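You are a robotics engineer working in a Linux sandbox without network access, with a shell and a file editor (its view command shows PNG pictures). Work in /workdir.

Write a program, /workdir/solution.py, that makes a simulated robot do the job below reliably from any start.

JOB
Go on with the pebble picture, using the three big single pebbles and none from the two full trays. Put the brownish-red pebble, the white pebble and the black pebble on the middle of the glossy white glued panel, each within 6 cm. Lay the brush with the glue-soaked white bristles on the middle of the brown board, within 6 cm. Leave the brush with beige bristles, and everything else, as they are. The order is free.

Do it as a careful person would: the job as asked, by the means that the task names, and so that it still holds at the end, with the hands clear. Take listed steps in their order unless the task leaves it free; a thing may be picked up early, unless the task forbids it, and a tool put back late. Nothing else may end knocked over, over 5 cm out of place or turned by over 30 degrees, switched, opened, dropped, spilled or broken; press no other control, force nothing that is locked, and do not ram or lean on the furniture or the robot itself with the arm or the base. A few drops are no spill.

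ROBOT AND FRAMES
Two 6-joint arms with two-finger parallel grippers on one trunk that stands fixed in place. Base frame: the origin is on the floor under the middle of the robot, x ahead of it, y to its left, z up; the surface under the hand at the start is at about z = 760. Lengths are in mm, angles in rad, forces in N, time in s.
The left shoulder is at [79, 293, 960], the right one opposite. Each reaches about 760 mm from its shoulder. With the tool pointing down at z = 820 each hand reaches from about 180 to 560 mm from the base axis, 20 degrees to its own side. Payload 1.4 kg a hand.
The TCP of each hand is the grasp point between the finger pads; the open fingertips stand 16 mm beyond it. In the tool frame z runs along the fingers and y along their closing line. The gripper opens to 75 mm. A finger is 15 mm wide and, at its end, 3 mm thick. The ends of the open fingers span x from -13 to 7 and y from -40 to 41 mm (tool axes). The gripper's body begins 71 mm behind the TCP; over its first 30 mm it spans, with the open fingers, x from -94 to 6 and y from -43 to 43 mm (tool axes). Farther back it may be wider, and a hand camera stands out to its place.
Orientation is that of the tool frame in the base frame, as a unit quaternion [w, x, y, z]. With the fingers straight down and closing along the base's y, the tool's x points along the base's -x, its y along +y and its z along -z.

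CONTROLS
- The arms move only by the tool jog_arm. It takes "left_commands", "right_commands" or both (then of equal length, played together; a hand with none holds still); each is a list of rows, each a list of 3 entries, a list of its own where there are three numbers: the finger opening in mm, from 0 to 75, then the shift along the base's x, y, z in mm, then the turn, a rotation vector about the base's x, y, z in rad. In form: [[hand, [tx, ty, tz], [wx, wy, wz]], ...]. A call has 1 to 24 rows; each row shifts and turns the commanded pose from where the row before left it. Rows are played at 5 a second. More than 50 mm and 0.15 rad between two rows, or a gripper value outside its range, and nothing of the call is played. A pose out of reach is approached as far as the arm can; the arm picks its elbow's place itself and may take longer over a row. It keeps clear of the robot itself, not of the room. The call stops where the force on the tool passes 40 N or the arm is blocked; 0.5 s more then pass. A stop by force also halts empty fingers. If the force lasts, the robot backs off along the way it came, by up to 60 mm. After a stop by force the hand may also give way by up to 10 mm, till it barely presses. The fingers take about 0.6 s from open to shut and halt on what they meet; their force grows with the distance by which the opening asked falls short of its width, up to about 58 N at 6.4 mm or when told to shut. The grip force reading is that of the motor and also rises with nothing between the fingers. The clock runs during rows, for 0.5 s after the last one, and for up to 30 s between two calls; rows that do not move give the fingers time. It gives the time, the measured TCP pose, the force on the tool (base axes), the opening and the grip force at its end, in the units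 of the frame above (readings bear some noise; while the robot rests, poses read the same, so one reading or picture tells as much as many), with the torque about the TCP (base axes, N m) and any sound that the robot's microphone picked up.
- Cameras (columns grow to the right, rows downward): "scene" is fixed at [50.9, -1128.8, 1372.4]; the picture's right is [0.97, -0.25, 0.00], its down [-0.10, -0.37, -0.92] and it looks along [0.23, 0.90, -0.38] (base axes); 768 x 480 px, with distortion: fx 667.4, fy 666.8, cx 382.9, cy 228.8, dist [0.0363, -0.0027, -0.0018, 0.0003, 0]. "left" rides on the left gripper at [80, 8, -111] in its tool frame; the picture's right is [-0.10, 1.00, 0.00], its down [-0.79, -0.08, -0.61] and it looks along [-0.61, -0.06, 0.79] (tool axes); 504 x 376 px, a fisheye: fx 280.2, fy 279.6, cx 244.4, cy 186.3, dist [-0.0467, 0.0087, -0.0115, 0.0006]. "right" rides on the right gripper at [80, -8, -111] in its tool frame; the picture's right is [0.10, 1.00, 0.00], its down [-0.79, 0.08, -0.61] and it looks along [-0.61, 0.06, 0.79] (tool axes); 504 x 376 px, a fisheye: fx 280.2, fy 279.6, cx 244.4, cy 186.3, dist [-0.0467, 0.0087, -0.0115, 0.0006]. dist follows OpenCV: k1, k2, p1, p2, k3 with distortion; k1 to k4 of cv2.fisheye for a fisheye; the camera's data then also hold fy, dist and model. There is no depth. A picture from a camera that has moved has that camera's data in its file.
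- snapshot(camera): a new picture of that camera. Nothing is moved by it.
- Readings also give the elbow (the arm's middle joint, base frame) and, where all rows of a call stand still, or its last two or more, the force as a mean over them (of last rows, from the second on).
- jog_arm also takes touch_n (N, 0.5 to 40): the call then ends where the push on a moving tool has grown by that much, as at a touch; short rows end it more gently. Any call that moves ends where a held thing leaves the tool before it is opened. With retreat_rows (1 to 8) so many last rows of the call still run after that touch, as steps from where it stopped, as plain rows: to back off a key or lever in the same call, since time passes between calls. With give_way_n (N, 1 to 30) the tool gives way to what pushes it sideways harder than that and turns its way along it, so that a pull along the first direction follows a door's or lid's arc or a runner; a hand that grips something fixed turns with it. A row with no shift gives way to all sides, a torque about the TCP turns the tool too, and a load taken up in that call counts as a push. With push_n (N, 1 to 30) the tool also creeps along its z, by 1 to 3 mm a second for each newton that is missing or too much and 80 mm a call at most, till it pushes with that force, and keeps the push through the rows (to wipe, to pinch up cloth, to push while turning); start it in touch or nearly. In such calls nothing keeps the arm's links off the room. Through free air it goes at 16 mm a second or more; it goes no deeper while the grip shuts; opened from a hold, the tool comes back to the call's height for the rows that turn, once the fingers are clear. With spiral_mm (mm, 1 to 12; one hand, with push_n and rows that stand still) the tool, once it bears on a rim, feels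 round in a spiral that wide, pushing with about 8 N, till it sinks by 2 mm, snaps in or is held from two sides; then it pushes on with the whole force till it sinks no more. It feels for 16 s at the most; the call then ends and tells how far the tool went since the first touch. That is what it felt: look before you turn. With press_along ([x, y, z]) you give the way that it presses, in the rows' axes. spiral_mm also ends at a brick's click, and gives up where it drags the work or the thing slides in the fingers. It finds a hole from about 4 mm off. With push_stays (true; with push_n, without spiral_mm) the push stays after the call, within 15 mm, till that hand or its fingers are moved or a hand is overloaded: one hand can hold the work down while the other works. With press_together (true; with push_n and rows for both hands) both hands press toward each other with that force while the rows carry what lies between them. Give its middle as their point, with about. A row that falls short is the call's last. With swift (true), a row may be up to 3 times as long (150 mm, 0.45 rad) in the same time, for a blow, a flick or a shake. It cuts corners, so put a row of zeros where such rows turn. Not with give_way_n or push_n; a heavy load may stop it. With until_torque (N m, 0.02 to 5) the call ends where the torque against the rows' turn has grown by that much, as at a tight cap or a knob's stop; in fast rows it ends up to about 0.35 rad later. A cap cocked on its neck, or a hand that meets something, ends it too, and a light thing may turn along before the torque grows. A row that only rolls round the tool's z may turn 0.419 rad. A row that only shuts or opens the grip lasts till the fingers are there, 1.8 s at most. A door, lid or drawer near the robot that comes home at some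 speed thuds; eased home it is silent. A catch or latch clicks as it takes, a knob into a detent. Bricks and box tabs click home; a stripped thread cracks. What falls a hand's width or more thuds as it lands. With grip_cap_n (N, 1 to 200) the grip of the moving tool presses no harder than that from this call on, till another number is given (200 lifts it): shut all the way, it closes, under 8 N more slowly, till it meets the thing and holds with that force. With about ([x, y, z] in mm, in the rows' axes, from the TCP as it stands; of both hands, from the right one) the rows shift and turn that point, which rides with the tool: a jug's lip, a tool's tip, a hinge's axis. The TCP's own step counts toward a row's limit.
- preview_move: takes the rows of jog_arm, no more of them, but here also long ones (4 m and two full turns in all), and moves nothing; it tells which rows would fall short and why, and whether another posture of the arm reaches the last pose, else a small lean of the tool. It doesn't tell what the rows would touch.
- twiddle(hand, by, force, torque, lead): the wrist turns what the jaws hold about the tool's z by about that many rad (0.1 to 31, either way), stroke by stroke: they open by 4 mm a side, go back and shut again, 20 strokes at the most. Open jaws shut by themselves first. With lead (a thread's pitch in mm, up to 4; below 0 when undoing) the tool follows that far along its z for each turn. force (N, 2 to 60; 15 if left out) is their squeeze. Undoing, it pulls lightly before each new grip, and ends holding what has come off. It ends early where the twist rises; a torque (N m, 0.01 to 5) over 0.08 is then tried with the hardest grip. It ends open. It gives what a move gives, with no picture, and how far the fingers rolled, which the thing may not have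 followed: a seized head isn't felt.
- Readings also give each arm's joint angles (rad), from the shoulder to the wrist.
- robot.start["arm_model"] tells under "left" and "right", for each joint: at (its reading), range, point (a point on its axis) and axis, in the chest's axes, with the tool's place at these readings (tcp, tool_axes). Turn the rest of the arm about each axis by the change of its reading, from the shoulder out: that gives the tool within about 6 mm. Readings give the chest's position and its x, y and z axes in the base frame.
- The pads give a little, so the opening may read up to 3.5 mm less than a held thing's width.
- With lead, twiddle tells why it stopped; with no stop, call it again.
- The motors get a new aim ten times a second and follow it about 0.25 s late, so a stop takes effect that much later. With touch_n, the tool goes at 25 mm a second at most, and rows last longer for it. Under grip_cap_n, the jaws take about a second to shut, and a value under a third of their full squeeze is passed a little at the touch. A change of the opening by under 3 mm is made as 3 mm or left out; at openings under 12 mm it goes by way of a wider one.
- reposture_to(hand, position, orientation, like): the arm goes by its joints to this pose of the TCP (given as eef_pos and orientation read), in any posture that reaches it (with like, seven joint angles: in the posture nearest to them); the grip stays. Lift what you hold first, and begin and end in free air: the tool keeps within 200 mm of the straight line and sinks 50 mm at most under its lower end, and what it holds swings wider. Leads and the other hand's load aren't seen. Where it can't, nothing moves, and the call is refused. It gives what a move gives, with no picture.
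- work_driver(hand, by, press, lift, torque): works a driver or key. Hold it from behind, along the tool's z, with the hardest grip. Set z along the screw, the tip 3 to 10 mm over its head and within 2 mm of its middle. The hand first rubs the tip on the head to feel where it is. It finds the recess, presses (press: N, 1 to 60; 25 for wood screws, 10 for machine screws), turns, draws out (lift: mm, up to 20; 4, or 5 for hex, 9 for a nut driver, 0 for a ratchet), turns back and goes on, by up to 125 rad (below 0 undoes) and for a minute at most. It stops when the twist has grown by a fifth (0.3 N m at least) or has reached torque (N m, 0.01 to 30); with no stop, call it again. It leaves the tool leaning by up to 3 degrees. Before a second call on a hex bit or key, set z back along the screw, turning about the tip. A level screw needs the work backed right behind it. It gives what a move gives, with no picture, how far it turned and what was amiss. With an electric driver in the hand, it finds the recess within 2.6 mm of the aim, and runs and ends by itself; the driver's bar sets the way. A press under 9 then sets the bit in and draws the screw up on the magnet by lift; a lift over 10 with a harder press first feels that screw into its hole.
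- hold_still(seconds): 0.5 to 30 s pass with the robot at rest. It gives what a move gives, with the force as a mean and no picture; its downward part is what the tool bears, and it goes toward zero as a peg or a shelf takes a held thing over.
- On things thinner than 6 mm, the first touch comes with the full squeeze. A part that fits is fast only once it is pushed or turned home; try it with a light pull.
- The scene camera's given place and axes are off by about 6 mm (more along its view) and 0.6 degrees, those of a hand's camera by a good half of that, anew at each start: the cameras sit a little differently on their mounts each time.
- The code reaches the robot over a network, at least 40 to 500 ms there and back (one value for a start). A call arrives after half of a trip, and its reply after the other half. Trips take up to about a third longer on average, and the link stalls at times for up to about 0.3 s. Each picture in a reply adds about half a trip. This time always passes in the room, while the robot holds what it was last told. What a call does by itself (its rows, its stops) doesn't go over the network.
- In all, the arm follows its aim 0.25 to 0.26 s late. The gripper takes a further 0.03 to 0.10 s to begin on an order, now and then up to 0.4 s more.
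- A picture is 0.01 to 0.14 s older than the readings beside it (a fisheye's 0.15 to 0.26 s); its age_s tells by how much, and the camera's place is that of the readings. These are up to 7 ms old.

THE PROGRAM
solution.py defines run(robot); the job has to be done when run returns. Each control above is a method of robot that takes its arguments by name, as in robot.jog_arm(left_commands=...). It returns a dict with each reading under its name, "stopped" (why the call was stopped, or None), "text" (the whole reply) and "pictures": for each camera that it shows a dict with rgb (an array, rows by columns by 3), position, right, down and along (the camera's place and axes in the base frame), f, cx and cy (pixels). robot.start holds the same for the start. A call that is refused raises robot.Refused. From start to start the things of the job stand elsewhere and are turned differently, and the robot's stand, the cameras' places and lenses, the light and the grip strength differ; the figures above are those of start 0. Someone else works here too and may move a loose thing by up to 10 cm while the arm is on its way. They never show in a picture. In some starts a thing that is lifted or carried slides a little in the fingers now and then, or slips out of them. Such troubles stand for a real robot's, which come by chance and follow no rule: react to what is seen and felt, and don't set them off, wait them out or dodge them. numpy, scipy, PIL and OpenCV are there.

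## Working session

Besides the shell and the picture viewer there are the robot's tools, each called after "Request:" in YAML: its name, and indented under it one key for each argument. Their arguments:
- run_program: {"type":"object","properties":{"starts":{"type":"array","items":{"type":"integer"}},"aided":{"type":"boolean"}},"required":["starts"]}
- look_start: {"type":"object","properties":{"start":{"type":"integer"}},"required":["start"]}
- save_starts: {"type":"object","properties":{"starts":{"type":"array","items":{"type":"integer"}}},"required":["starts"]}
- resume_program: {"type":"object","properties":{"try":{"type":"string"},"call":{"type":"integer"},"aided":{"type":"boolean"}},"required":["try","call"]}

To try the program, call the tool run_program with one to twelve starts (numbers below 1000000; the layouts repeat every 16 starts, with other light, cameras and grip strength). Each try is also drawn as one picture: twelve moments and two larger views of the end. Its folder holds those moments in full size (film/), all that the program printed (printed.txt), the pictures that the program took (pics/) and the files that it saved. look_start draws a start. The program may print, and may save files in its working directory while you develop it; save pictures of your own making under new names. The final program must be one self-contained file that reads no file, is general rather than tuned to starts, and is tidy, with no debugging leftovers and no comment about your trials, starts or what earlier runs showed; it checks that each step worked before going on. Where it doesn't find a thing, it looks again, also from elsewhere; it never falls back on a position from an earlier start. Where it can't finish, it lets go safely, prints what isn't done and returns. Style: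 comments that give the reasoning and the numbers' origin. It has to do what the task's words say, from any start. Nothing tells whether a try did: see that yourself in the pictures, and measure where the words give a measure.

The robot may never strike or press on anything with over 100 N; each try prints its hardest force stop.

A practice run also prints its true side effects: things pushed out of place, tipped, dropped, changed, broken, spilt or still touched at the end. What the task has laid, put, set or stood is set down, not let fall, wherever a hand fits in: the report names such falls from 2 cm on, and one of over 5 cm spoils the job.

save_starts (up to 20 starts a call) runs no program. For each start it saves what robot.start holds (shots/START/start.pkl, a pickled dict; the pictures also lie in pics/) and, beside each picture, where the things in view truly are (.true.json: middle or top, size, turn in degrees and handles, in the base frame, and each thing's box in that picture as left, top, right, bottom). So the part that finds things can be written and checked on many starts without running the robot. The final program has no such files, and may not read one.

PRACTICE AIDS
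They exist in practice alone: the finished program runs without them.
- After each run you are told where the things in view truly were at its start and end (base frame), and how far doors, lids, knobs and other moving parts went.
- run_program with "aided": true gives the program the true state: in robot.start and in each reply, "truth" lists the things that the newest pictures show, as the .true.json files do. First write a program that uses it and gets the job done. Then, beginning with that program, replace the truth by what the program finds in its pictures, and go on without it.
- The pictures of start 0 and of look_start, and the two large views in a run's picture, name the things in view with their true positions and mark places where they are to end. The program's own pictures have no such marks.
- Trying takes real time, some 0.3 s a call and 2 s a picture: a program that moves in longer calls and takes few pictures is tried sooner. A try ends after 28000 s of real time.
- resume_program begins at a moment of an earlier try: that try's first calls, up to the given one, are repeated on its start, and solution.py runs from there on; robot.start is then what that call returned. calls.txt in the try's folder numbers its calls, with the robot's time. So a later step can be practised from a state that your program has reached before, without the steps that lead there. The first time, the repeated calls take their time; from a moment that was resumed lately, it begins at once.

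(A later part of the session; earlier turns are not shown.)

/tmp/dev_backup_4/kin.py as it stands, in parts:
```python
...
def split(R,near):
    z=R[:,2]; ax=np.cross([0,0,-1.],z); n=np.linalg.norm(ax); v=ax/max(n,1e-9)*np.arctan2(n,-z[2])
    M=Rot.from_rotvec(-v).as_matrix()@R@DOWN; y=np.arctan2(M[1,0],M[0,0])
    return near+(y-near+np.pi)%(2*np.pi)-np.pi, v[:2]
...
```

Request:
run_program:
  starts: [3014,4000,4001,4002,4003,4004,4005,4006]

```text
start 3014: the program ran to its end; ended at 448 s after 293 calls; force stops 0; side effects: none; picture: runs/040_start3014/film.png
truly, at the start (base frame, mm): large veined round pebble middle [285.0, -106.0, 768.0], turned 109.0 degrees; glued panel top [600.0, -87.0, 768.0], turned 39.0 degrees; large chipped pebble middle [229.0, 115.0, 767.0], turned -175.0 degrees; large veined round pebble middle [263.0, -201.0, 766.0], turned -154.0 degrees; glue brush middle [278.0, 260.0, 764.0], turned 159.0 degrees; brown board top [606.0, 191.0, 768.0], turned -75.0 degrees; painted board middle [601.0, 190.0, 764.0], turned -75.0 degrees; veined round pebble middle [391.0, -340.0, 767.0], turned 66.0 degrees; chipped pebble middle [406.0, -340.0, 768.0], turned 111.0 degrees; large angular pebble middle [429.0, -341.0, 771.0], turned -136.0 degrees; round pebble middle [400.0, -356.0, 769.0], turned -29.0 degrees; paper sheet middle [550.0, -50.0, 760.0], its own corners [[402.0, 55.0, 760.0], [401.0, -155.0, 761.0], [698.0, -155.0, 760.0], [699.0, 55.0, 760.0]], 100% lying open; bare panel middle [515.0, 400.0, 764.0], turned -88.0 degrees; paint brush middle [385.0, 449.0, 764.0], turned 88.0 degrees; veined angular pebble middle [418.0, -364.0, 767.0], turned 40.0 degrees; angular pebble middle [447.0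, -350.0, 768.0], turned 112.0 degrees
truly, at the end (base frame, mm): large veined round pebble middle [600.0, -60.0, 777.0], turned 16.0 degrees; glued panel top [600.0, -87.0, 768.0], turned 39.0 degrees; large chipped pebble middle [621.0, -107.0, 776.0], turned -142.0 degrees; large veined round pebble middle [564.0, -100.0, 774.0], turned -158.0 degrees; glue brush middle [592.0, 181.0, 772.0], turned 60.0 degrees; brown board top [606.0, 191.0, 768.0], turned -75.0 degrees; paint brush middle [385.0, 449.0, 764.0], turned 88.0 degrees; round pebble middle [395.0, -424.0, 770.0], turned 125.0 degrees; speckled round pebble middle [400.0, -405.0, 767.0], turned 147.0 degrees; small veined round pebble middle [399.0, -387.0, 767.0], turned -80.0 degrees; speckled round pebble middle [399.0, -373.0, 767.0], turned -142.0 degrees; speckled round pebble middle [397.0, -446.0, 768.0], turned -159.0 degrees; round pebble middle [400.0, -356.0, 769.0], turned -29.0 degrees; veined round pebble middle [391.0, -340.0, 767.0], turned 66.0 degrees; speckled round pebble middle [415.0, -394.0, 770.0], turned -163.0 degrees; round pebble middle [415.0, -415.0, 768.0], turned -149.0 degrees

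start 4000: the program ran to its end; ended at 365 s after 297 calls; force stops 0; side effects: none; picture: runs/040_start4000/film.png
truly, at the start (base frame, mm): large veined round pebble middle [320.0, -117.0, 768.0], turned -68.0 degrees; glued panel top [521.0, -152.0, 768.0], turned 137.0 degrees; large chipped pebble middle [227.0, 85.0, 767.0], turned -111.0 degrees; large veined round pebble middle [240.0, -167.0, 766.0], turned 148.0 degrees; glue brush middle [299.0, 225.0, 764.0], turned 142.0 degrees; brown board top [488.0, 144.0, 768.0], turned 8.0 degrees; glued panel middle [523.0, -154.0, 764.0], turned 137.0 degrees; paper sheet middle [550.0, -100.0, 760.0], its own corners [[402.0, 5.0, 760.0], [401.0, -205.0, 761.0], [698.0, -205.0, 761.0], [699.0, 5.0, 760.0]], 100% lying open; painted board middle [489.0, 139.0, 764.0], turned 8.0 degrees; veined round pebble middle [391.0, -390.0, 767.0], turned 66.0 degrees; chipped pebble middle [406.0, -390.0, 768.0], turned 111.0 degrees; large angular pebble middle [429.0, -391.0, 771.0], turned -136.0 degrees; round pebble middle [400.0, -406.0, 769.0], turned -29.0 degrees; speckled chipped pebble middle [463.0, -393.0, 768.0], turned 171.0 degrees; angular pebble middle [446.0, -400.0, 768.0], turned 112.0 degrees; small veined round pebble middle [389.0, -414.0, 766.0], turned -67.0 degrees
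truly, at the end (base frame, mm): large veined round pebble middle [533.0, -122.0, 777.0], turned -172.0 degrees; glued panel top [521.0, -152.0, 768.0], turned 137.0 degrees; large chipped pebble middle [547.0, -166.0, 776.0], turned -124.0 degrees; large veined round pebble middle [497.0, -158.0, 774.0], turned -175.0 degrees; glue brush middle [487.0, 141.0, 772.0], turned 144.0 degrees; brown board top [488.0, 144.0, 768.0], turned 8.0 degrees; paint brush middle [385.0, 399.0, 764.0], turned 88.0 degrees; round pebble middle [400.0, -406.0, 769.0], turned -29.0 degrees; speckled round pebble middle [399.0, -423.0, 767.0], turned -142.0 degrees; chipped pebble middle [406.0, -390.0, 768.0], turned 111.0 degrees; small veined round pebble middle [399.0, -437.0, 767.0], turned -80.0 degrees; speckled round pebble middle [400.0, -455.0, 767.0], turned 147.0 degrees; round pebble middle [395.0, -474.0, 770.0], turned 125.0 degrees; speckled long pebble middle [412.0, -429.0, 766.0], turned 34.0 degrees; veined angular pebble middle [418.0, -414.0, 767.0], turned 40.0 degrees; speckled round pebble middle [415.0, -444.0, 770.0], turned -163.0 degrees

start 4001: the program ran to its end; ended at 360 s after 288 calls; force stops 0; side effects: none; picture: runs/040_start4001/film.png
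truly, at the start (base frame, mm): large veined round pebble middle [360.0, -96.0, 768.0], turned -125.0 degrees; glued panel top [571.0, -136.0, 768.0], turned -28.0 degrees; large chipped pebble middle [341.0, 18.0, 767.0], turned 102.0 degrees; large veined round pebble middle [244.0, -175.0, 766.0], turned -154.0 degrees; glue brush middle [295.0, 247.0, 764.0], turned 87.0 degrees; brown board top [536.0, 138.0, 768.0], turned -103.0 degrees; painted board middle [531.0, 139.0, 764.0], turned -103.0 degrees; paper sheet middle [550.0, -100.0, 760.0], its own corners [[402.0, 5.0, 760.0], [401.0, -205.0, 761.0], [698.0, -205.0, 761.0], [699.0, 5.0, 760.0]], 100% lying open; glued panel middle [568.0, -135.0, 764.0], turned -28.0 degrees; veined round pebble middle [391.0, -390.0, 767.0], turned 66.0 degrees; chipped pebble middle [406.0, -390.0, 768.0], turned 111.0 degrees; large angular pebble middle [429.0, -391.0, 771.0], turned -136.0 degrees; round pebble middle [400.0, -406.0, 769.0], turned -29.0 degrees; paint brush middle [385.0, 399.0, 764.0], turned 88.0 degrees; angular pebble middle [446.0, -400.0, 768.0], turned 112.0 degrees; speckled chipped pebble middle [463.0, -393.0, 768.0], turned 171.0 degrees
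truly, at the end (base frame, mm): large veined round pebble middle [577.0, -107.0, 777.0], turned -178.0 degrees; glued panel top [571.0, -136.0, 768.0], turned -28.0 degrees; large chipped pebble middle [593.0, -154.0, 776.0], turned 43.0 degrees; large veined round pebble middle [541.0, -141.0, 774.0], turned -165.0 degrees; glue brush middle [537.0, 133.0, 772.0], turned 86.0 degrees; brown board top [536.0, 138.0, 768.0], turned -103.0 degrees; paint brush middle [385.0, 399.0, 764.0], turned 88.0 degrees; round pebble middle [400.0, -406.0, 769.0], turned -29.0 degrees; speckled round pebble middle [399.0, -423.0, 767.0], turned -142.0 degrees; chipped pebble middle [406.0, -390.0, 768.0], turned 111.0 degrees; small veined round pebble middle [399.0, -437.0, 767.0], turned -80.0 degrees; speckled round pebble middle [400.0, -455.0, 767.0], turned 147.0 degrees; round pebble middle [395.0, -474.0, 770.0], turned 125.0 degrees; speckled long pebble middle [412.0, -429.0, 766.0], turned 34.0 degrees; veined angular pebble middle [418.0, -414.0, 767.0], turned 40.0 degrees; speckled round pebble middle [415.0, -444.0, 770.0], turned -163.0 degrees

start 4002: the program ran to its end; ended at 486 s after 297 calls; force stops 0; side effects: none; picture: runs/040_start4002/film.png
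truly, at the start (base frame, mm): large veined round pebble middle [250.0, -9.0, 768.0], turned -140.0 degrees; glued panel top [482.0, -98.0, 768.0], turned 135.0 degrees; large chipped pebble middle [305.0, 12.0, 767.0], turned -134.0 degrees; large veined round pebble middle [182.0, -146.0, 766.0], turned 53.0 degrees; glue brush middle [241.0, 161.0, 764.0], turned -110.0 degrees; brown board top [559.0, 167.0, 768.0], turned -101.0 degrees; glued panel middle [484.0, -100.0, 764.0], turned 135.0 degrees; painted board middle [554.0, 168.0, 764.0], turned -101.0 degrees; paper sheet middle [550.0, -50.0, 760.0], its own corners [[402.0, 55.0, 760.0], [402.0, -155.0, 760.0], [698.0, -155.0, 761.0], [699.0, 55.0, 760.0]], 100% lying open; chipped pebble middle [406.0, -340.0, 768.0], turned 111.0 degrees; round pebble middle [400.0, -356.0, 769.0], turned -29.0 degrees; large angular pebble middle [429.0, -341.0, 771.0], turned -136.0 degrees; paint brush middle [385.0, 449.0, 764.0], turned 88.0 degrees; veined angular pebble middle [419.0, -364.0, 767.0], turned 40.0 degrees; speckled round pebble middle [400.0, -373.0, 767.0], turned -142.0 degrees; bare panel middle [515.0, 400.0, 764.0], turned -88.0 degrees
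truly, at the end (base frame, mm): large veined round pebble middle [485.0, -67.0, 777.0], turned -162.0 degrees; glued panel top [482.0, -98.0, 768.0], turned 135.0 degrees; large chipped pebble middle [505.0, -109.0, 776.0], turned 157.0 degrees; large veined round pebble middle [458.0, -107.0, 774.0], turned 64.0 degrees; glue brush middle [549.0, 165.0, 772.0], turned -15.0 degrees; brown board top [559.0, 167.0, 768.0], turned -101.0 degrees; small chipped pebble middle [390.0, -395.0, 766.0], turned -116.0 degrees; round pebble middle [395.0, -424.0, 770.0], turned 125.0 degrees; speckled round pebble middle [400.0, -405.0, 767.0], turned 147.0 degrees; small veined round pebble middle [399.0, -387.0, 767.0], turned -80.0 degrees; speckled round pebble middle [400.0, -373.0, 767.0], turned -142.0 degrees; speckled round pebble middle [397.0, -446.0, 768.0], turned -159.0 degrees; round pebble middle [400.0, -356.0, 769.0], turned -29.0 degrees; paint brush middle [385.0, 449.0, 764.0], turned 88.0 degrees; speckled round pebble middle [415.0, -394.0, 770.0], turned -163.0 degrees; round pebble middle [415.0, -415.0, 768.0], turned -149.0 degrees

start 4003: the program ran to its end; ended at 427 s after 343 calls; force stops 0; side effects: none; picture: runs/040_start4003/film.png
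truly, at the start (base frame, mm): large veined round pebble middle [313.0, -28.0, 768.0], turned -154.0 degrees; glued panel top [495.0, -122.0, 768.0], turned -36.0 degrees; large chipped pebble middle [356.0, 56.0, 767.0], turned -1.0 degrees; large veined round pebble middle [226.0, -119.0, 766.0], turned 99.0 degrees; glue brush middle [291.0, 308.0, 764.0], turned 93.0 degrees; brown board top [493.0, 148.0, 768.0], turned 96.0 degrees; glued panel middle [493.0, -120.0, 764.0], turned -36.0 degrees; painted board middle [498.0, 148.0, 764.0], turned 96.0 degrees; small long pebble middle [400.0, -328.0, 766.0], turned -166.0 degrees; small veined angular pebble middle [415.0, -330.0, 767.0], turned 22.0 degrees; veined round pebble middle [391.0, -340.0, 767.0], turned 66.0 degrees; chipped pebble middle [406.0, -340.0, 768.0], turned 111.0 degrees; large angular pebble middle [429.0, -341.0, 771.0], turned -136.0 degrees; long pebble middle [452.0, -330.0, 767.0], turned 14.0 degrees; paint brush middle [385.0, 449.0, 764.0], turned 88.0 degrees; round pebble middle [400.0, -356.0, 769.0], turned -29.0 degrees
truly, at the end (base frame, mm): large veined round pebble middle [500.0, -90.0, 777.0], turned -173.0 degrees; glued panel top [495.0, -122.0, 768.0], turned -36.0 degrees; large chipped pebble middle [515.0, -132.0, 776.0], turned 74.0 degrees; large veined round pebble middle [463.0, -132.0, 774.0], turned -176.0 degrees; glue brush middle [495.0, 141.0, 772.0], turned -109.0 degrees; brown board top [493.0, 148.0, 768.0], turned 96.0 degrees; round pebble middle [395.0, -424.0, 770.0], turned 125.0 degrees; small veined round pebble middle [389.0, -364.0, 766.0], turned -67.0 degrees; speckled round pebble middle [400.0, -405.0, 767.0], turned 147.0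 degrees; small veined round pebble middle [399.0, -387.0, 767.0], turned -80.0 degrees; paint brush middle [385.0, 449.0, 764.0], turned 88.0 degrees; speckled round pebble middle [399.0, -373.0, 767.0], turned -142.0 degrees; speckled round pebble middle [397.0, -446.0, 768.0], turned -159.0 degrees; round pebble middle [400.0, -356.0, 769.0], turned -29.0 degrees; veined round pebble middle [391.0, -340.0, 767.0], turned 66.0 degrees; speckled round pebble middle [415.0, -394.0, 770.0], turned -163.0 degrees

start 4004: the program ran to its end; ended at 434 s after 300 calls; force stops 0; side effects: none; picture: runs/040_start4004/film.png
truly, at the start (base frame, mm): large veined round pebble middle [281.0, -29.0, 768.0], turned 102.0 degrees; glued panel top [602.0, -125.0, 768.0], turned -95.0 degrees; large chipped pebble middle [372.0, -37.0, 767.0], turned 102.0 degrees; large veined round pebble middle [252.0, -158.0, 766.0], turned -155.0 degrees; glue brush middle [409.0, 162.0, 764.0], turned 57.0 degrees; brown board top [627.0, 127.0, 768.0], turned 114.0 degrees; chipped pebble middle [456.0, -390.0, 768.0], turned 111.0 degrees; round pebble middle [450.0, -406.0, 769.0], turned -29.0 degrees; large angular pebble middle [479.0, -391.0, 771.0], turned -136.0 degrees; paint brush middle [435.0, 399.0, 764.0], turned 88.0 degrees; speckled round pebble middle [449.0, -423.0, 767.0], turned -142.0 degrees; veined angular pebble middle [468.0, -414.0, 767.0], turned 40.0 degrees; glued panel middle [602.0, -122.0, 764.0], turned -95.0 degrees; small veined round pebble middle [449.0, -437.0, 767.0], turned -80.0 degrees; angular pebble middle [487.0, -415.0, 769.0], turned -60.0 degrees; speckled long pebble middle [462.0, -429.0, 766.0],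 turned 34.0 degrees
truly, at the end (base frame, mm): large veined round pebble middle [607.0, -98.0, 777.0], turned 10.0 degrees; glued panel top [602.0, -125.0, 768.0], turned -95.0 degrees; large chipped pebble middle [627.0, -145.0, 776.0], turned 38.0 degrees; large veined round pebble middle [575.0, -132.0, 774.0], turned -165.0 degrees; glue brush middle [621.0, 126.0, 772.0], turned -17.0 degrees; brown board top [627.0, 127.0, 768.0], turned 114.0 degrees; paint brush middle [435.0, 399.0, 764.0], turned 88.0 degrees; round pebble middle [450.0, -406.0, 769.0], turned -29.0 degrees; small chipped pebble middle [440.0, -445.0, 766.0], turned -116.0 degrees; speckled round pebble middle [449.0, -423.0, 767.0], turned -142.0 degrees; chipped pebble middle [456.0, -390.0, 768.0], turned 111.0 degrees; speckled round pebble middle [450.0, -455.0, 767.0], turned 147.0 degrees; round pebble middle [445.0, -474.0, 770.0], turned 125.0 degrees; speckled round pebble middle [465.0, -444.0, 770.0], turned -163.0 degrees; veined angular pebble middle [468.0, -414.0, 767.0], turned 40.0 degrees; speckled round pebble middle [447.0, -496.0, 768.0], turned -159.0 degrees

start 4005: the program ran to its end; ended at 381 s after 314 calls; force stops 0; side effects: none; picture: runs/040_start4005/film.png
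truly, at the start (base frame, mm): large veined round pebble middle [356.0, 7.0, 768.0], turned 126.0 degrees; glued panel top [555.0, -51.0, 768.0], turned 162.0 degrees; large chipped pebble middle [256.0, 72.0, 767.0], turned -47.0 degrees; large veined round pebble middle [391.0, -227.0, 766.0], turned 177.0 degrees; glue brush middle [278.0, 209.0, 764.0], turned 5.0 degrees; brown board top [537.0, 237.0, 768.0], turned 168.0 degrees; painted board middle [538.0, 242.0, 764.0], turned 168.0 degrees; chipped pebble middle [456.0, -290.0, 768.0], turned 111.0 degrees; glued panel middle [558.0, -52.0, 764.0], turned 162.0 degrees; round pebble middle [450.0, -306.0, 769.0], turned -29.0 degrees; large angular pebble middle [479.0, -291.0, 771.0], turned -136.0 degrees; paint brush middle [435.0, 499.0, 764.0], turned 88.0 degrees; bare panel middle [565.0, 450.0, 764.0], turned -88.0 degrees; speckled round pebble middle [450.0, -323.0, 767.0], turned -142.0 degrees; veined angular pebble middle [469.0, -314.0, 767.0], turned 40.0 degrees; angular pebble middle [497.0, -300.0, 768.0], turned 112.0 degrees
truly, at the end (base frame, mm): large veined round pebble middle [554.0, -18.0, 777.0], turned 28.0 degrees; glued panel top [555.0, -51.0, 768.0], turned 162.0 degrees; large chipped pebble middle [581.0, -69.0, 776.0], turned 10.0 degrees; large veined round pebble middle [527.0, -65.0, 774.0], turned -150.0 degrees; glue brush middle [533.0, 234.0, 772.0], turned 38.0 degrees; brown board top [537.0, 237.0, 768.0], turned 168.0 degrees; round pebble middle [445.0, -374.0, 770.0], turned 125.0 degrees; large long pebble middle [442.0, -431.0, 768.0], turned 97.0 degrees; speckled round pebble middle [447.0, -396.0, 768.0], turned -159.0 degrees; large long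 pebble middle [445.0, -458.0, 768.0], turned -49.0 degrees; large angular pebble middle [457.0, -417.0, 770.0], turned 99.0 degrees; small veined round pebble middle [449.0, -337.0, 767.0], turned -80.0 degrees; round pebble middle [456.0, -449.0, 767.0], turned -37.0 degrees; speckled round pebble middle [450.0, -323.0, 767.0], turned -142.0 degrees; round pebble middle [465.0, -365.0, 768.0], turned -149.0 degrees; round pebble middle [468.0, -397.0, 768.0], turned -108.0 degrees

start 4006: the program ran to its end; ended at 360 s after 303 calls; force stops 0; side effects: none; picture: runs/040_start4006/film.png
truly, at the start (base frame, mm): large veined round pebble middle [285.0, -106.0, 768.0], turned 109.0 degrees; glued panel top [600.0, -87.0, 768.0], turned 39.0 degrees; large chipped pebble middle [229.0, 115.0, 767.0], turned -175.0 degrees; large veined round pebble middle [263.0, -201.0, 766.0], turned -154.0 degrees; glue brush middle [278.0, 260.0, 764.0], turned 159.0 degrees; brown board top [606.0, 191.0, 768.0], turned -75.0 degrees; small long pebble middle [400.0, -328.0, 766.0], turned -166.0 degrees; paper sheet middle [550.0, -50.0, 760.0], its own corners [[402.0, 55.0, 760.0], [401.0, -155.0, 761.0], [698.0, -155.0, 760.0], [699.0, 55.0, 760.0]], 100% lying open; painted board middle [601.0, 190.0, 764.0], turned -75.0 degrees; veined round pebble middle [391.0, -340.0, 767.0], turned 66.0 degrees; small veined angular pebble middle [415.0, -330.0, 767.0], turned 22.0 degrees; chipped pebble middle [406.0, -340.0, 768.0], turned 111.0 degrees; round pebble middle [400.0, -356.0, 769.0], turned -29.0 degrees; large angular pebble middle [429.0, -341.0, 771.0], turned -136.0 degrees; long pebble middle [452.0, -330.0, 767.0], turned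 14.0 degrees; veined angular pebble middle [418.0, -364.0, 767.0], turned 40.0 degrees
truly, at the end (base frame, mm): large veined round pebble middle [603.0, -60.0, 777.0], turned 22.0 degrees; glued panel top [600.0, -87.0, 768.0], turned 39.0 degrees; large chipped pebble middle [627.0, -105.0, 776.0], turned -146.0 degrees; large veined round pebble middle [571.0, -95.0, 774.0], turned -155.0 degrees; glue brush middle [600.0, 186.0, 772.0], turned 63.0 degrees; brown board top [606.0, 191.0, 768.0], turned -75.0 degrees; paint brush middle [385.0, 449.0, 764.0], turned 88.0 degrees; round pebble middle [395.0, -424.0, 770.0], turned 125.0 degrees; speckled round pebble middle [400.0, -405.0, 767.0], turned 147.0 degrees; small veined round pebble middle [399.0, -387.0, 767.0], turned -80.0 degrees; speckled round pebble middle [399.0, -373.0, 767.0], turned -142.0 degrees; speckled round pebble middle [397.0, -446.0, 768.0], turned -159.0 degrees; round pebble middle [400.0, -356.0, 769.0], turned -29.0 degrees; veined round pebble middle [391.0, -340.0, 767.0], turned 66.0 degrees; speckled round pebble middle [415.0, -394.0, 770.0], turned -163.0 degrees; round pebble middle [415.0, -415.0, 768.0], turned -149.0 degrees
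```

Request:
run_program:
  starts: [4007,4008,4009,4010,4011,4012,4013,4014,4015]

```text
start 4007: the program ran to its end; ended at 380 s after 298 calls; force stops 0; side effects: none; picture: runs/041_start4007/film.png
truly, at the start (base frame, mm): large veined round pebble middle [295.0, 3.0, 768.0], turned 138.0 degrees; glued panel top [562.0, -23.0, 768.0], turned -79.0 degrees; large chipped pebble middle [249.0, 117.0, 767.0], turned -59.0 degrees; large veined round pebble middle [273.0, -54.0, 766.0], turned 81.0 degrees; glue brush middle [323.0, 278.0, 764.0], turned -130.0 degrees; brown board top [547.0, 213.0, 768.0], turned -92.0 degrees; painted board middle [542.0, 213.0, 764.0], turned -92.0 degrees; paint brush middle [385.0, 499.0, 764.0], turned 88.0 degrees; paper sheet middle [550.0, 0.0, 760.0], its own corners [[402.0, 105.0, 760.0], [401.0, -105.0, 761.0], [698.0, -105.0, 761.0], [699.0, 105.0, 760.0]], 100% lying open; small long pebble middle [400.0, -278.0, 766.0], turned -166.0 degrees; bare panel middle [515.0, 450.0, 764.0], turned -88.0 degrees; glued panel middle [561.0, -20.0, 764.0], turned -79.0 degrees; veined round pebble middle [391.0, -290.0, 767.0], turned 66.0 degrees; small veined angular pebble middle [415.0, -280.0, 767.0], turned 22.0 degrees; chipped pebble middle [406.0, -290.0, 768.0], turned 111.0 degrees; round pebble middle [400.0, -306.0, 769.0], turned -29.0 degrees
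truly, at the end (base frame, mm): large veined round pebble middle [564.0, 10.0, 777.0], turned 23.0 degrees; glued panel top [562.0, -23.0, 768.0], turned -79.0 degrees; large chipped pebble middle [561.0, -62.0, 776.0], turned -30.0 degrees; large veined round pebble middle [578.0, -36.0, 774.0], turned 42.0 degrees; glue brush middle [548.0, 208.0, 772.0], turned 95.0 degrees; brown board top [547.0, 213.0, 768.0], turned -92.0 degrees; small veined angular pebble middle [389.0, -411.0, 767.0], turned 70.0 degrees; round pebble middle [395.0, -374.0, 770.0], turned 125.0 degrees; speckled round pebble middle [397.0, -396.0, 768.0], turned -159.0 degrees; large long pebble middle [392.0, -431.0, 768.0], turned 97.0 degrees; large angular pebble middle [407.0, -417.0, 770.0], turned 99.0 degrees; small chipped pebble middle [390.0, -345.0, 766.0], turned -116.0 degrees; speckled round pebble middle [400.0, -355.0, 767.0], turned 147.0 degrees; large long pebble middle [395.0, -458.0, 768.0], turned -49.0 degrees; long pebble middle [413.0, -383.0, 767.0], turned -131.0 degrees; small veined round pebble middle [399.0, -337.0, 767.0], turned -80.0 degrees

start 4008: the program ran to its end; ended at 350 s after 282 calls; force stops 0; side effects: none; picture: runs/041_start4008/film.png
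truly, at the start (base frame, mm): large veined round pebble middle [236.0, -129.0, 768.0], turned 103.0 degrees; glued panel top [569.0, -93.0, 768.0], turned 172.0 degrees; large chipped pebble middle [254.0, 51.0, 767.0], turned 132.0 degrees; large veined round pebble middle [262.0, -289.0, 766.0], turned 149.0 degrees; glue brush middle [327.0, 174.0, 764.0], turned -90.0 degrees; brown board top [523.0, 161.0, 768.0], turned 96.0 degrees; painted board middle [528.0, 162.0, 764.0], turned 96.0 degrees; paper sheet middle [550.0, -50.0, 760.0], its own corners [[402.0, 55.0, 760.0], [402.0, -155.0, 761.0], [699.0, -155.0, 761.0], [699.0, 55.0, 760.0]], 100% lying open; veined round pebble middle [391.0, -340.0, 767.0], turned 66.0 degrees; small veined angular pebble middle [415.0, -330.0, 767.0], turned 22.0 degrees; chipped pebble middle [406.0, -340.0, 768.0], turned 111.0 degrees; round pebble middle [400.0, -356.0, 769.0], turned -29.0 degrees; large angular pebble middle [429.0, -341.0, 771.0], turned -136.0 degrees; long pebble middle [452.0, -330.0, 767.0], turned 14.0 degrees; glued panel middle [572.0, -93.0, 764.0], turned 172.0 degrees; speckled round pebble middle [400.0, -373.0, 767.0], turned -142.0 degrees
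truly, at the end (base frame, mm): large veined round pebble middle [571.0, -64.0, 777.0], turned 41.0 degrees; glued panel top [569.0, -93.0, 768.0], turned 172.0 degrees; large chipped pebble middle [593.0, -108.0, 776.0], turned 54.0 degrees; large veined round pebble middle [541.0, -106.0, 774.0], turned -157.0 degrees; glue brush middle [517.0, 166.0, 772.0], turned -62.0 degrees; brown board top [523.0, 161.0, 768.0], turned 96.0 degrees; round pebble middle [395.0, -424.0, 770.0], turned 125.0 degrees; speckled round pebble middle [400.0, -405.0, 767.0], turned 147.0 degrees; small veined round pebble middle [399.0, -387.0, 767.0], turned -80.0 degrees; speckled round pebble middle [400.0, -373.0, 767.0], turned -142.0 degrees; speckled round pebble middle [397.0, -446.0, 768.0], turned -159.0 degrees; round pebble middle [400.0, -356.0, 769.0], turned -29.0 degrees; speckled round pebble middle [415.0, -394.0, 770.0], turned -163.0 degrees; veined round pebble middle [391.0, -340.0, 767.0], turned 66.0 degrees; paint brush middle [385.0, 449.0, 764.0], turned 88.0 degrees; round pebble middle [415.0, -415.0, 768.0], turned -149.0 degrees

start 4009: the program ran to its end; ended at 419 s after 298 calls; force stops 0; side effects: none; picture: runs/041_start4009/film.png
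truly, at the start (base frame, mm): large veined round pebble middle [370.0, -12.0, 768.0], turned 108.0 degrees; glued panel top [578.0, -97.0, 768.0], turned 99.0 degrees; large chipped pebble middle [291.0, 118.0, 767.0], turned -54.0 degrees; large veined round pebble middle [254.0, -46.0, 766.0], turned 157.0 degrees; glue brush middle [307.0, 199.0, 764.0], turned -155.0 degrees; brown board top [597.0, 131.0, 768.0], turned 11.0 degrees; large long pebble middle [392.0, -431.0, 768.0], turned 97.0 degrees; large long pebble middle [395.0, -458.0, 768.0], turned -49.0 degrees; speckled round pebble middle [397.0, -396.0, 768.0], turned -159.0 degrees; round pebble middle [406.0, -449.0, 767.0], turned -37.0 degrees; large angular pebble middle [408.0, -417.0, 770.0], turned 99.0 degrees; round pebble middle [395.0, -374.0, 770.0], turned 125.0 degrees; small round pebble middle [410.0, -469.0, 766.0], turned 17.0 degrees; large veined round pebble middle [423.0, -436.0, 769.0], turned 54.0 degrees; round pebble middle [418.0, -397.0, 768.0], turned -108.0 degrees; angular pebble middle [423.0, -457.0, 768.0], turned 97.0 degrees
truly, at the end (base frame, mm): large veined round pebble middle [582.0, -68.0, 777.0], turned 15.0 degrees; glued panel top [578.0, -97.0, 768.0], turned 99.0 degrees; large chipped pebble middle [593.0, -116.0, 776.0], turned -164.0 degrees; large veined round pebble middle [543.0, -107.0, 774.0], turned -158.0 degrees; glue brush middle [587.0, 125.0, 772.0], turned 58.0 degrees; brown board top [597.0, 131.0, 768.0], turned 11.0 degrees; round pebble middle [395.0, -374.0, 770.0], turned 125.0 degrees; speckled round pebble middle [397.0, -396.0, 768.0], turned -159.0 degrees; large long pebble middle [392.0, -431.0, 768.0], turned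 97.0 degrees; large angular pebble middle [408.0, -417.0, 770.0], turned 99.0 degrees; speckled round pebble middle [400.0, -355.0, 767.0], turned 147.0 degrees; large long pebble middle [395.0, -458.0, 768.0], turned -49.0 degrees; long pebble middle [413.0, -382.0, 767.0], turned -131.0 degrees; round pebble middle [406.0, -449.0, 767.0], turned -37.0 degrees; round pebble middle [418.0, -397.0, 768.0], turned -108.0 degrees; round pebble middle [415.0, -365.0, 768.0], turned -149.0 degrees

start 4010: the program ran to its end; ended at 404 s after 312 calls; force stops 0; side effects: none; picture: runs/041_start4010/film.png
truly, at the start (base frame, mm): large veined round pebble middle [332.0, 17.0, 768.0], turned 5.0 degrees; glued panel top [611.0, -77.0, 768.0], turned 98.0 degrees; large chipped pebble middle [203.0, -15.0, 767.0], turned 130.0 degrees; large veined round pebble middle [356.0, -258.0, 766.0], turned 112.0 degrees; glue brush middle [283.0, 262.0, 764.0], turned -18.0 degrees; brown board top [619.0, 189.0, 768.0], turned 8.0 degrees; paper sheet middle [550.0, -50.0, 760.0], its own corners [[402.0, 55.0, 760.0], [402.0, -155.0, 761.0], [698.0, -155.0, 760.0], [698.0, 55.0, 760.0]], 100% lying open; small long pebble middle [400.0, -328.0, 766.0], turned -166.0 degrees; small veined angular pebble middle [415.0, -330.0, 767.0], turned 22.0 degrees; veined round pebble middle [391.0, -340.0, 767.0], turned 66.0 degrees; chipped pebble middle [406.0, -340.0, 768.0], turned 111.0 degrees; large angular pebble middle [429.0, -341.0, 771.0], turned -136.0 degrees; long pebble middle [452.0, -330.0, 767.0], turned 14.0 degrees; round pebble middle [400.0, -356.0, 769.0], turned -29.0 degrees; long pebble middle [468.0, -329.0, 766.0], turned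 -156.0 degrees; small veined round pebble middle [390.0, -364.0, 766.0], turned -67.0 degrees
truly, at the end (base frame, mm): large veined round pebble middle [616.0, -48.0, 777.0], turned 5.0 degrees; glued panel top [611.0, -77.0, 768.0], turned 98.0 degrees; large chipped pebble middle [637.0, -93.0, 776.0], turned -177.0 degrees; large veined round pebble middle [580.0, -92.0, 774.0], turned -155.0 degrees; glue brush middle [619.0, 188.0, 772.0], turned 95.0 degrees; brown board top [619.0, 189.0, 768.0], turned 8.0 degrees; small chipped pebble middle [390.0, -395.0, 766.0], turned -116.0 degrees; round pebble middle [395.0, -424.0, 770.0], turned 125.0 degrees; small veined round pebble middle [390.0, -364.0, 766.0], turned -67.0 degrees; paint brush middle [385.0, 449.0, 764.0], turned 88.0 degrees; speckled round pebble middle [400.0, -405.0, 767.0], turned 147.0 degrees; small veined round pebble middle [399.0, -387.0, 767.0], turned -80.0 degrees; speckled round pebble middle [400.0, -373.0, 767.0], turned -142.0 degrees; round pebble middle [400.0, -356.0, 769.0], turned -29.0 degrees; speckled round pebble middle [397.0, -446.0, 768.0], turned -159.0 degrees; veined round pebble middle [391.0, -340.0, 767.0], turned 66.0 degrees

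start 4011: the program ran to its end; ended at 396 s after 321 calls; force stops 0; side effects: none; picture: runs/041_start4011/film.png
truly, at the start (base frame, mm): large veined round pebble middle [314.0, -80.0, 768.0], turned -39.0 degrees; glued panel top [533.0, -57.0, 768.0], turned -96.0 degrees; large chipped pebble middle [257.0, 140.0, 767.0], turned -117.0 degrees; large veined round pebble middle [201.0, -250.0, 766.0], turned -164.0 degrees; glue brush middle [266.0, 241.0, 764.0], turned -33.0 degrees; brown board top [593.0, 180.0, 768.0], turned 177.0 degrees; chipped pebble middle [406.0, -340.0, 768.0], turned 111.0 degrees; painted board middle [593.0, 185.0, 764.0], turned 177.0 degrees; paint brush middle [385.0, 449.0, 764.0], turned 88.0 degrees; glued panel middle [533.0, -54.0, 764.0], turned -96.0 degrees; round pebble middle [400.0, -356.0, 769.0], turned -29.0 degrees; large angular pebble middle [429.0, -341.0, 771.0], turned -136.0 degrees; bare panel middle [515.0, 400.0, 764.0], turned -88.0 degrees; speckled round pebble middle [400.0, -373.0, 767.0], turned -142.0 degrees; paper sheet middle [550.0, -50.0, 760.0], its own corners [[402.0, 55.0, 760.0], [402.0, -155.0, 761.0], [699.0, -155.0, 761.0], [699.0, 55.0, 760.0]], 100% lying open; veined angular pebble middle [419.0, -364.0, 767.0], turned 40.0 degrees
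truly, at the end (base frame, mm): large veined round pebble middle [536.0, -26.0, 777.0], turned 23.0 degrees; glued panel top [533.0, -57.0, 768.0], turned -96.0 degrees; large chipped pebble middle [560.0, -72.0, 776.0], turned -146.0 degrees; large veined round pebble middle [511.0, -69.0, 774.0], turned -153.0 degrees; glue brush middle [590.0, 176.0, 772.0], turned -120.0 degrees; brown board top [593.0, 180.0, 768.0], turned 177.0 degrees; round pebble middle [395.0, -424.0, 770.0], turned 125.0 degrees; small veined round pebble middle [399.0, -387.0, 767.0], turned -80.0 degrees; speckled round pebble middle [400.0, -405.0, 767.0], turned 147.0 degrees; paint brush middle [385.0, 449.0, 764.0], turned 88.0 degrees; speckled round pebble middle [400.0, -373.0, 767.0], turned -142.0 degrees; round pebble middle [400.0, -356.0, 769.0], turned -29.0 degrees; speckled round pebble middle [397.0, -446.0, 768.0], turned -159.0 degrees; veined round pebble middle [391.0, -340.0, 767.0], turned 66.0 degrees; speckled round pebble middle [415.0, -394.0, 770.0], turned -163.0 degrees; speckled long pebble middle [412.0, -379.0, 766.0], turned 34.0 degrees

start 4012: the program ran to its end; ended at 418 s after 332 calls; force stops 0; side effects: none; picture: runs/041_start4012/film.png
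truly, at the start (base frame, mm): large veined round pebble middle [295.0, -35.0, 768.0], turned 73.0 degrees; glued panel top [588.0, -95.0, 768.0], turned 85.0 degrees; large chipped pebble middle [355.0, 6.0, 767.0], turned -36.0 degrees; large veined round pebble middle [244.0, -197.0, 766.0], turned -168.0 degrees; glue brush middle [209.0, 230.0, 764.0], turned -83.0 degrees; brown board top [475.0, 168.0, 768.0], turned 7.0 degrees; painted board middle [476.0, 163.0, 764.0], turned 7.0 degrees; paper sheet middle [550.0, -50.0, 760.0], its own corners [[401.0, 55.0, 760.0], [402.0, -155.0, 761.0], [699.0, -155.0, 761.0], [698.0, 55.0, 760.0]], 100% lying open; chipped pebble middle [406.0, -340.0, 768.0], turned 111.0 degrees; glued panel middle [588.0, -98.0, 764.0], turned 85.0 degrees; large angular pebble middle [429.0, -341.0, 771.0], turned -136.0 degrees; round pebble middle [400.0, -356.0, 769.0], turned -29.0 degrees; angular pebble middle [447.0, -350.0, 768.0], turned 112.0 degrees; veined angular pebble middle [419.0, -364.0, 767.0], turned 40.0 degrees; speckled chipped pebble middle [463.0, -343.0, 768.0], turned 171.0 degrees; speckled round pebble middle [400.0, -373.0, 767.0], turned -142.0 degrees
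truly, at the end (base frame, mm): large veined round pebble middle [591.0, -68.0, 777.0], turned 5.0 degrees; glued panel top [588.0, -95.0, 768.0], turned 85.0 degrees; large chipped pebble middle [612.0, -115.0, 776.0], turned 29.0 degrees; large veined round pebble middle [558.0, -105.0, 774.0], turned -156.0 degrees; glue brush middle [475.0, 168.0, 772.0], turned -107.0 degrees; brown board top [475.0, 168.0, 768.0], turned 7.0 degrees; round pebble middle [395.0, -424.0, 770.0], turned 125.0 degrees; speckled round pebble middle [400.0, -405.0, 767.0], turned 147.0 degrees; small veined round pebble middle [399.0, -387.0, 767.0], turned -80.0 degrees; speckled round pebble middle [400.0, -373.0, 767.0], turned -142.0 degrees; paint brush middle [385.0, 449.0, 764.0], turned 88.0 degrees; speckled round pebble middle [397.0, -446.0, 768.0], turned -159.0 degrees; round pebble middle [400.0, -356.0, 769.0], turned -29.0 degrees; speckled round pebble middle [415.0, -394.0, 770.0], turned -163.0 degrees; veined round pebble middle [391.0, -340.0, 767.0], turned 66.0 degrees; round pebble middle [415.0, -415.0, 768.0], turned -149.0 degrees

start 4013: the program ran to its end; ended at 407 s after 323 calls; force stops 0; side effects: none; picture: runs/041_start4013/film.png
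truly, at the start (base frame, mm): large veined round pebble middle [260.0, 29.0, 768.0], turned -78.0 degrees; glued panel top [539.0, -84.0, 768.0], turned -93.0 degrees; large chipped pebble middle [348.0, -9.0, 767.0], turned -135.0 degrees; large veined round pebble middle [218.0, -88.0, 766.0], turned 63.0 degrees; glue brush middle [274.0, 295.0, 764.0], turned 134.0 degrees; brown board top [610.0, 212.0, 768.0], turned -104.0 degrees; small long pebble middle [400.0, -278.0, 766.0], turned -166.0 degrees; veined round pebble middle [391.0, -290.0, 767.0], turned 66.0 degrees; small veined angular pebble middle [415.0, -280.0, 767.0], turned 22.0 degrees; chipped pebble middle [406.0, -290.0, 768.0], turned 111.0 degrees; glued panel middle [539.0, -81.0, 764.0], turned -93.0 degrees; large angular pebble middle [429.0, -291.0, 771.0], turned -136.0 degrees; round pebble middle [400.0, -306.0, 769.0], turned -29.0 degrees; long pebble middle [452.0, -280.0, 767.0], turned 14.0 degrees; long pebble middle [468.0, -279.0, 766.0], turned -156.0 degrees; veined angular pebble middle [419.0, -314.0, 767.0], turned 40.0 degrees
truly, at the end (base frame, mm): large veined round pebble middle [542.0, -53.0, 777.0], turned -158.0 degrees; glued panel top [539.0, -84.0, 768.0], turned -93.0 degrees; large chipped pebble middle [567.0, -100.0, 776.0], turned -148.0 degrees; large veined round pebble middle [513.0, -94.0, 774.0], turned 38.0 degrees; glue brush middle [606.0, 224.0, 772.0], turned -83.0 degrees; brown board top [610.0, 212.0, 768.0], turned -104.0 degrees; round pebble middle [395.0, -374.0, 770.0], turned 125.0 degrees; speckled round pebble middle [397.0, -396.0, 768.0], turned -159.0 degrees; large long pebble middle [392.0, -431.0, 768.0], turned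 97.0 degrees; large angular pebble middle [407.0, -417.0, 770.0], turned 99.0 degrees; speckled round pebble middle [400.0, -355.0, 767.0], turned 147.0 degrees; large long pebble middle [395.0, -458.0, 768.0], turned -49.0 degrees; long pebble middle [413.0, -383.0, 767.0], turned -131.0 degrees; small veined round pebble middle [399.0, -337.0, 767.0], turned -80.0 degrees; round pebble middle [406.0, -449.0, 767.0], turned -37.0 degrees; round pebble middle [418.0, -397.0, 768.0], turned -108.0 degrees

start 4014: the program ran to its end; ended at 389 s after 298 calls; force stops 0; side effects: none; picture: runs/041_start4014/film.png
truly, at the start (base frame, mm): large veined round pebble middle [269.0, -47.0, 768.0], turned 44.0 degrees; glued panel top [487.0, -98.0, 768.0], turned -64.0 degrees; large chipped pebble middle [327.0, 91.0, 767.0], turned -117.0 degrees; large veined round pebble middle [273.0, -224.0, 766.0], turned -144.0 degrees; glue brush middle [226.0, 269.0, 764.0], turned -122.0 degrees; brown board top [505.0, 154.0, 768.0], turned -174.0 degrees; glued panel middle [486.0, -95.0, 764.0], turned -64.0 degrees; painted board middle [504.0, 159.0, 764.0], turned -174.0 degrees; veined round pebble middle [391.0, -340.0, 767.0], turned 66.0 degrees; chipped pebble middle [406.0, -340.0, 768.0], turned 111.0 degrees; large angular pebble middle [429.0, -341.0, 771.0], turned -136.0 degrees; paper sheet middle [550.0, -50.0, 760.0], its own corners [[402.0, 55.0, 760.0], [401.0, -155.0, 760.0], [698.0, -155.0, 761.0], [699.0, 55.0, 760.0]], 100% lying open; round pebble middle [400.0, -356.0, 769.0], turned -29.0 degrees; speckled chipped pebble middle [463.0, -343.0, 768.0], turned 171.0 degrees; angular pebble middle [447.0, -350.0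, 768.0], turned 112.0 degrees; small veined round pebble middle [389.0, -364.0, 766.0], turned -67.0 degrees
truly, at the end (base frame, mm): large veined round pebble middle [489.0, -67.0, 777.0], turned 24.0 degrees; glued panel top [487.0, -98.0, 768.0], turned -64.0 degrees; large chipped pebble middle [506.0, -101.0, 776.0], turned -100.0 degrees; large veined round pebble middle [460.0, -112.0, 774.0], turned -155.0 degrees; glue brush middle [501.0, 148.0, 772.0], turned 73.0 degrees; brown board top [505.0, 154.0, 768.0], turned -174.0 degrees; round pebble middle [395.0, -424.0, 770.0], turned 125.0 degrees; speckled round pebble middle [400.0, -405.0, 767.0], turned 147.0 degrees; small veined round pebble middle [399.0, -387.0, 767.0], turned -80.0 degrees; paint brush middle [385.0, 449.0, 764.0], turned 88.0 degrees; speckled round pebble middle [399.0, -373.0, 767.0], turned -142.0 degrees; speckled round pebble middle [397.0, -446.0, 768.0], turned -159.0 degrees; round pebble middle [400.0, -356.0, 769.0], turned -29.0 degrees; veined round pebble middle [391.0, -340.0, 767.0], turned 66.0 degrees; speckled round pebble middle [415.0, -394.0, 770.0], turned -163.0 degrees; round pebble middle [415.0, -415.0, 768.0], turned -149.0 degrees

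start 4015: the program ran to its end; ended at 352 s after 282 calls; force stops 0; side effects: none; picture: runs/041_start4015/film.png
truly, at the start (base frame, mm): large veined round pebble middle [395.0, -220.0, 768.0], turned 115.0 degrees; glued panel top [548.0, -125.0, 768.0], turned -13.0 degrees; large chipped pebble middle [375.0, 25.0, 767.0], turned 126.0 degrees; large veined round pebble middle [414.0, -284.0, 766.0], turned 53.0 degrees; glue brush middle [334.0, 189.0, 764.0], turned 40.0 degrees; brown board top [543.0, 112.0, 768.0], turned 73.0 degrees; painted board middle [548.0, 110.0, 764.0], turned 73.0 degrees; small long pebble middle [450.0, -378.0, 766.0], turned -166.0 degrees; small veined angular pebble middle [465.0, -380.0, 767.0], turned 22.0 degrees; chipped pebble middle [456.0, -390.0, 768.0], turned 111.0 degrees; round pebble middle [450.0, -406.0, 769.0], turned -29.0 degrees; large angular pebble middle [479.0, -391.0, 771.0], turned -136.0 degrees; glued panel middle [545.0, -124.0, 764.0], turned -13.0 degrees; long pebble middle [502.0, -380.0, 767.0], turned 14.0 degrees; speckled round pebble middle [449.0, -423.0, 767.0], turned -142.0 degrees; veined angular pebble middle [468.0, -414.0, 767.0], turned 40.0 degrees
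truly, at the end (base frame, mm): large veined round pebble middle [555.0, -102.0, 777.0], turned -164.0 degrees; glued panel top [548.0, -125.0, 768.0], turned -13.0 degrees; large chipped pebble middle [571.0, -145.0, 776.0], turned 77.0 degrees; large veined round pebble middle [526.0, -135.0, 774.0], turned 23.0 degrees; glue brush middle [541.0, 109.0, 772.0], turned -21.0 degrees; brown board top [543.0, 112.0, 768.0], turned 73.0 degrees; paint brush middle [435.0, 399.0, 764.0], turned 88.0 degrees; round pebble middle [450.0, -406.0, 769.0], turned -29.0 degrees; speckled round pebble middle [449.0, -423.0, 767.0], turned -142.0 degrees; small long pebble middle [450.0, -378.0, 766.0], turned -166.0 degrees; chipped pebble middle [456.0, -390.0, 768.0], turned 111.0 degrees; speckled round pebble middle [450.0, -455.0, 767.0], turned 147.0 degrees; round pebble middle [445.0, -474.0, 770.0], turned 125.0 degrees; small veined angular pebble middle [465.0, -380.0, 767.0], turned 22.0 degrees; speckled round pebble middle [465.0, -444.0, 770.0], turned -163.0 degrees; veined angular pebble middle [468.0, -414.0, 767.0], turned 40.0 degrees
```

```bash
cd /workdir; cp solution.py /tmp/final_v4.py; python - <<'E'
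import numpy as np,glob,re
D={3014:(600,-87,600,-60,621,-107,564,-100,606,191,592,181),4000:(521,-152,533,-122,547,-166,497,-158,488,144,487,141),4001:(571,-136,577,-107,593,-154,541,-141,536,138,537,133),4002:(482,-98,485,-67,505,-109,458,-107,559,167,549,165),4003:(495,-122,500,-90,515,-132,463,-132,493,148,495,141),4004:(602,-125,607,-98,627,-145,575,-132,627,127,621,126),4005:(555,-51,554,-18,581,-69,527,-65,537,237,533,234),4006:(600,-87,603,-60,627,-105,571,-95,606,191,600,186),4007:(562,-23,564,10,561,-62,578,-36,547,213,548,208),4008:(569,-93,571,-64,593,-108,541,-106,523,161,517,166),4009:(578,-97,582,-68,593,-116,543,-107,597,131,587,125),4010:(611,-77,616,-48,637,-93,580,-92,619,189,619,188),4011:(533,-57,536,-26,560,-72,511,-69,593,180,590,176),4012:(588,-95,591,-68,612,-115,558,-105,475,168,475,168),4013:(539,-84,542,-53,567,-100,513,-94,610,212,606,224),4014:(487,-98,489,-67,506,-101,460,-112,505,154,501,148),4015:(548,-125,555,-102,571,-145,526,-135,543,112,541,109)}
for s,v in D.items():
    p=np.array(v[0::2])+1j*np.array(v[1::2]); d=glob.glob('runs/04[01]_start%d'%s)[0]
    k=''.join({'jog_arm':'j','snapshot':'s','preview_move':'P'}.get(l.split()[-1],'?') for l in open(d+'/calls.txt') if l[0].isdigit())
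    pat=' '.join('P%d:j%s'%(len(m[1]),len(m[2])) for m in re.finditer(r'(P+)j+s+(j+)',k))
    print(s,np.round(abs(p[1:4]-p[0])).astype(int),round(abs(p[5]-p[4])),pat,repr(open(d+'/printed.txt').read()[:60]))
E
```

```text
3014 [27 29 38] 17 P1:j47 P1:j40 P1:j44 P1:j39 ''
4000 [32 30 25] 3 P1:j44 P1:j45 P1:j44 P1:j40 ''
4001 [30 28 30] 5 P1:j40 P1:j43 P1:j43 P1:j39 ''
4002 [31 25 26] 10 P1:j40 P1:j45 P1:j43 P1:j42 ''
4003 [32 22 34] 7 P1:j43 P1:j42 P1:j44 P1:j6 P1:j16 P1:j39 ''
4004 [27 32 28] 6 P1:j41 P1:j44 P1:j53 P1:j39 ''
4005 [33 32 31] 5 P1:j45 P2:j42 P1:j39 P1:j6 P1:j39 ''
4006 [27 32 30] 8 P1:j48 P1:j49 P1:j44 P1:j39 ''
4007 [33 39 21] 5 P1:j44 P1:j41 P1:j42 P1:j43 ''
4008 [29 28 31] 8 P1:j41 P1:j37 P1:j42 P1:j39 ''
4009 [29 24 36] 12 P1:j49 P1:j43 P1:j41 P1:j42 ''
4010 [29 31 34] 1 P1:j42 P1:j8 P1:j42 P1:j42 P1:j41 ''
4011 [31 31 25] 5 P1:j41 P1:j42 P1:j45 P1:j6 P1:j46 ''
4012 [27 31 32] 0 P1:j40 P1:j41 P1:j42 P1:j32 P1:j42 ''
4013 [31 32 28] 13 P1:j42 P1:j43 P1:j46 P1:j6 P1:j46 ''
4014 [31 19 30] 7 P1:j42 P1:j46 P1:j43 P1:j43 ''
4015 [24 30 24] 4 P1:j40 P1:j39 P1:j39 P1:j41 ''
```

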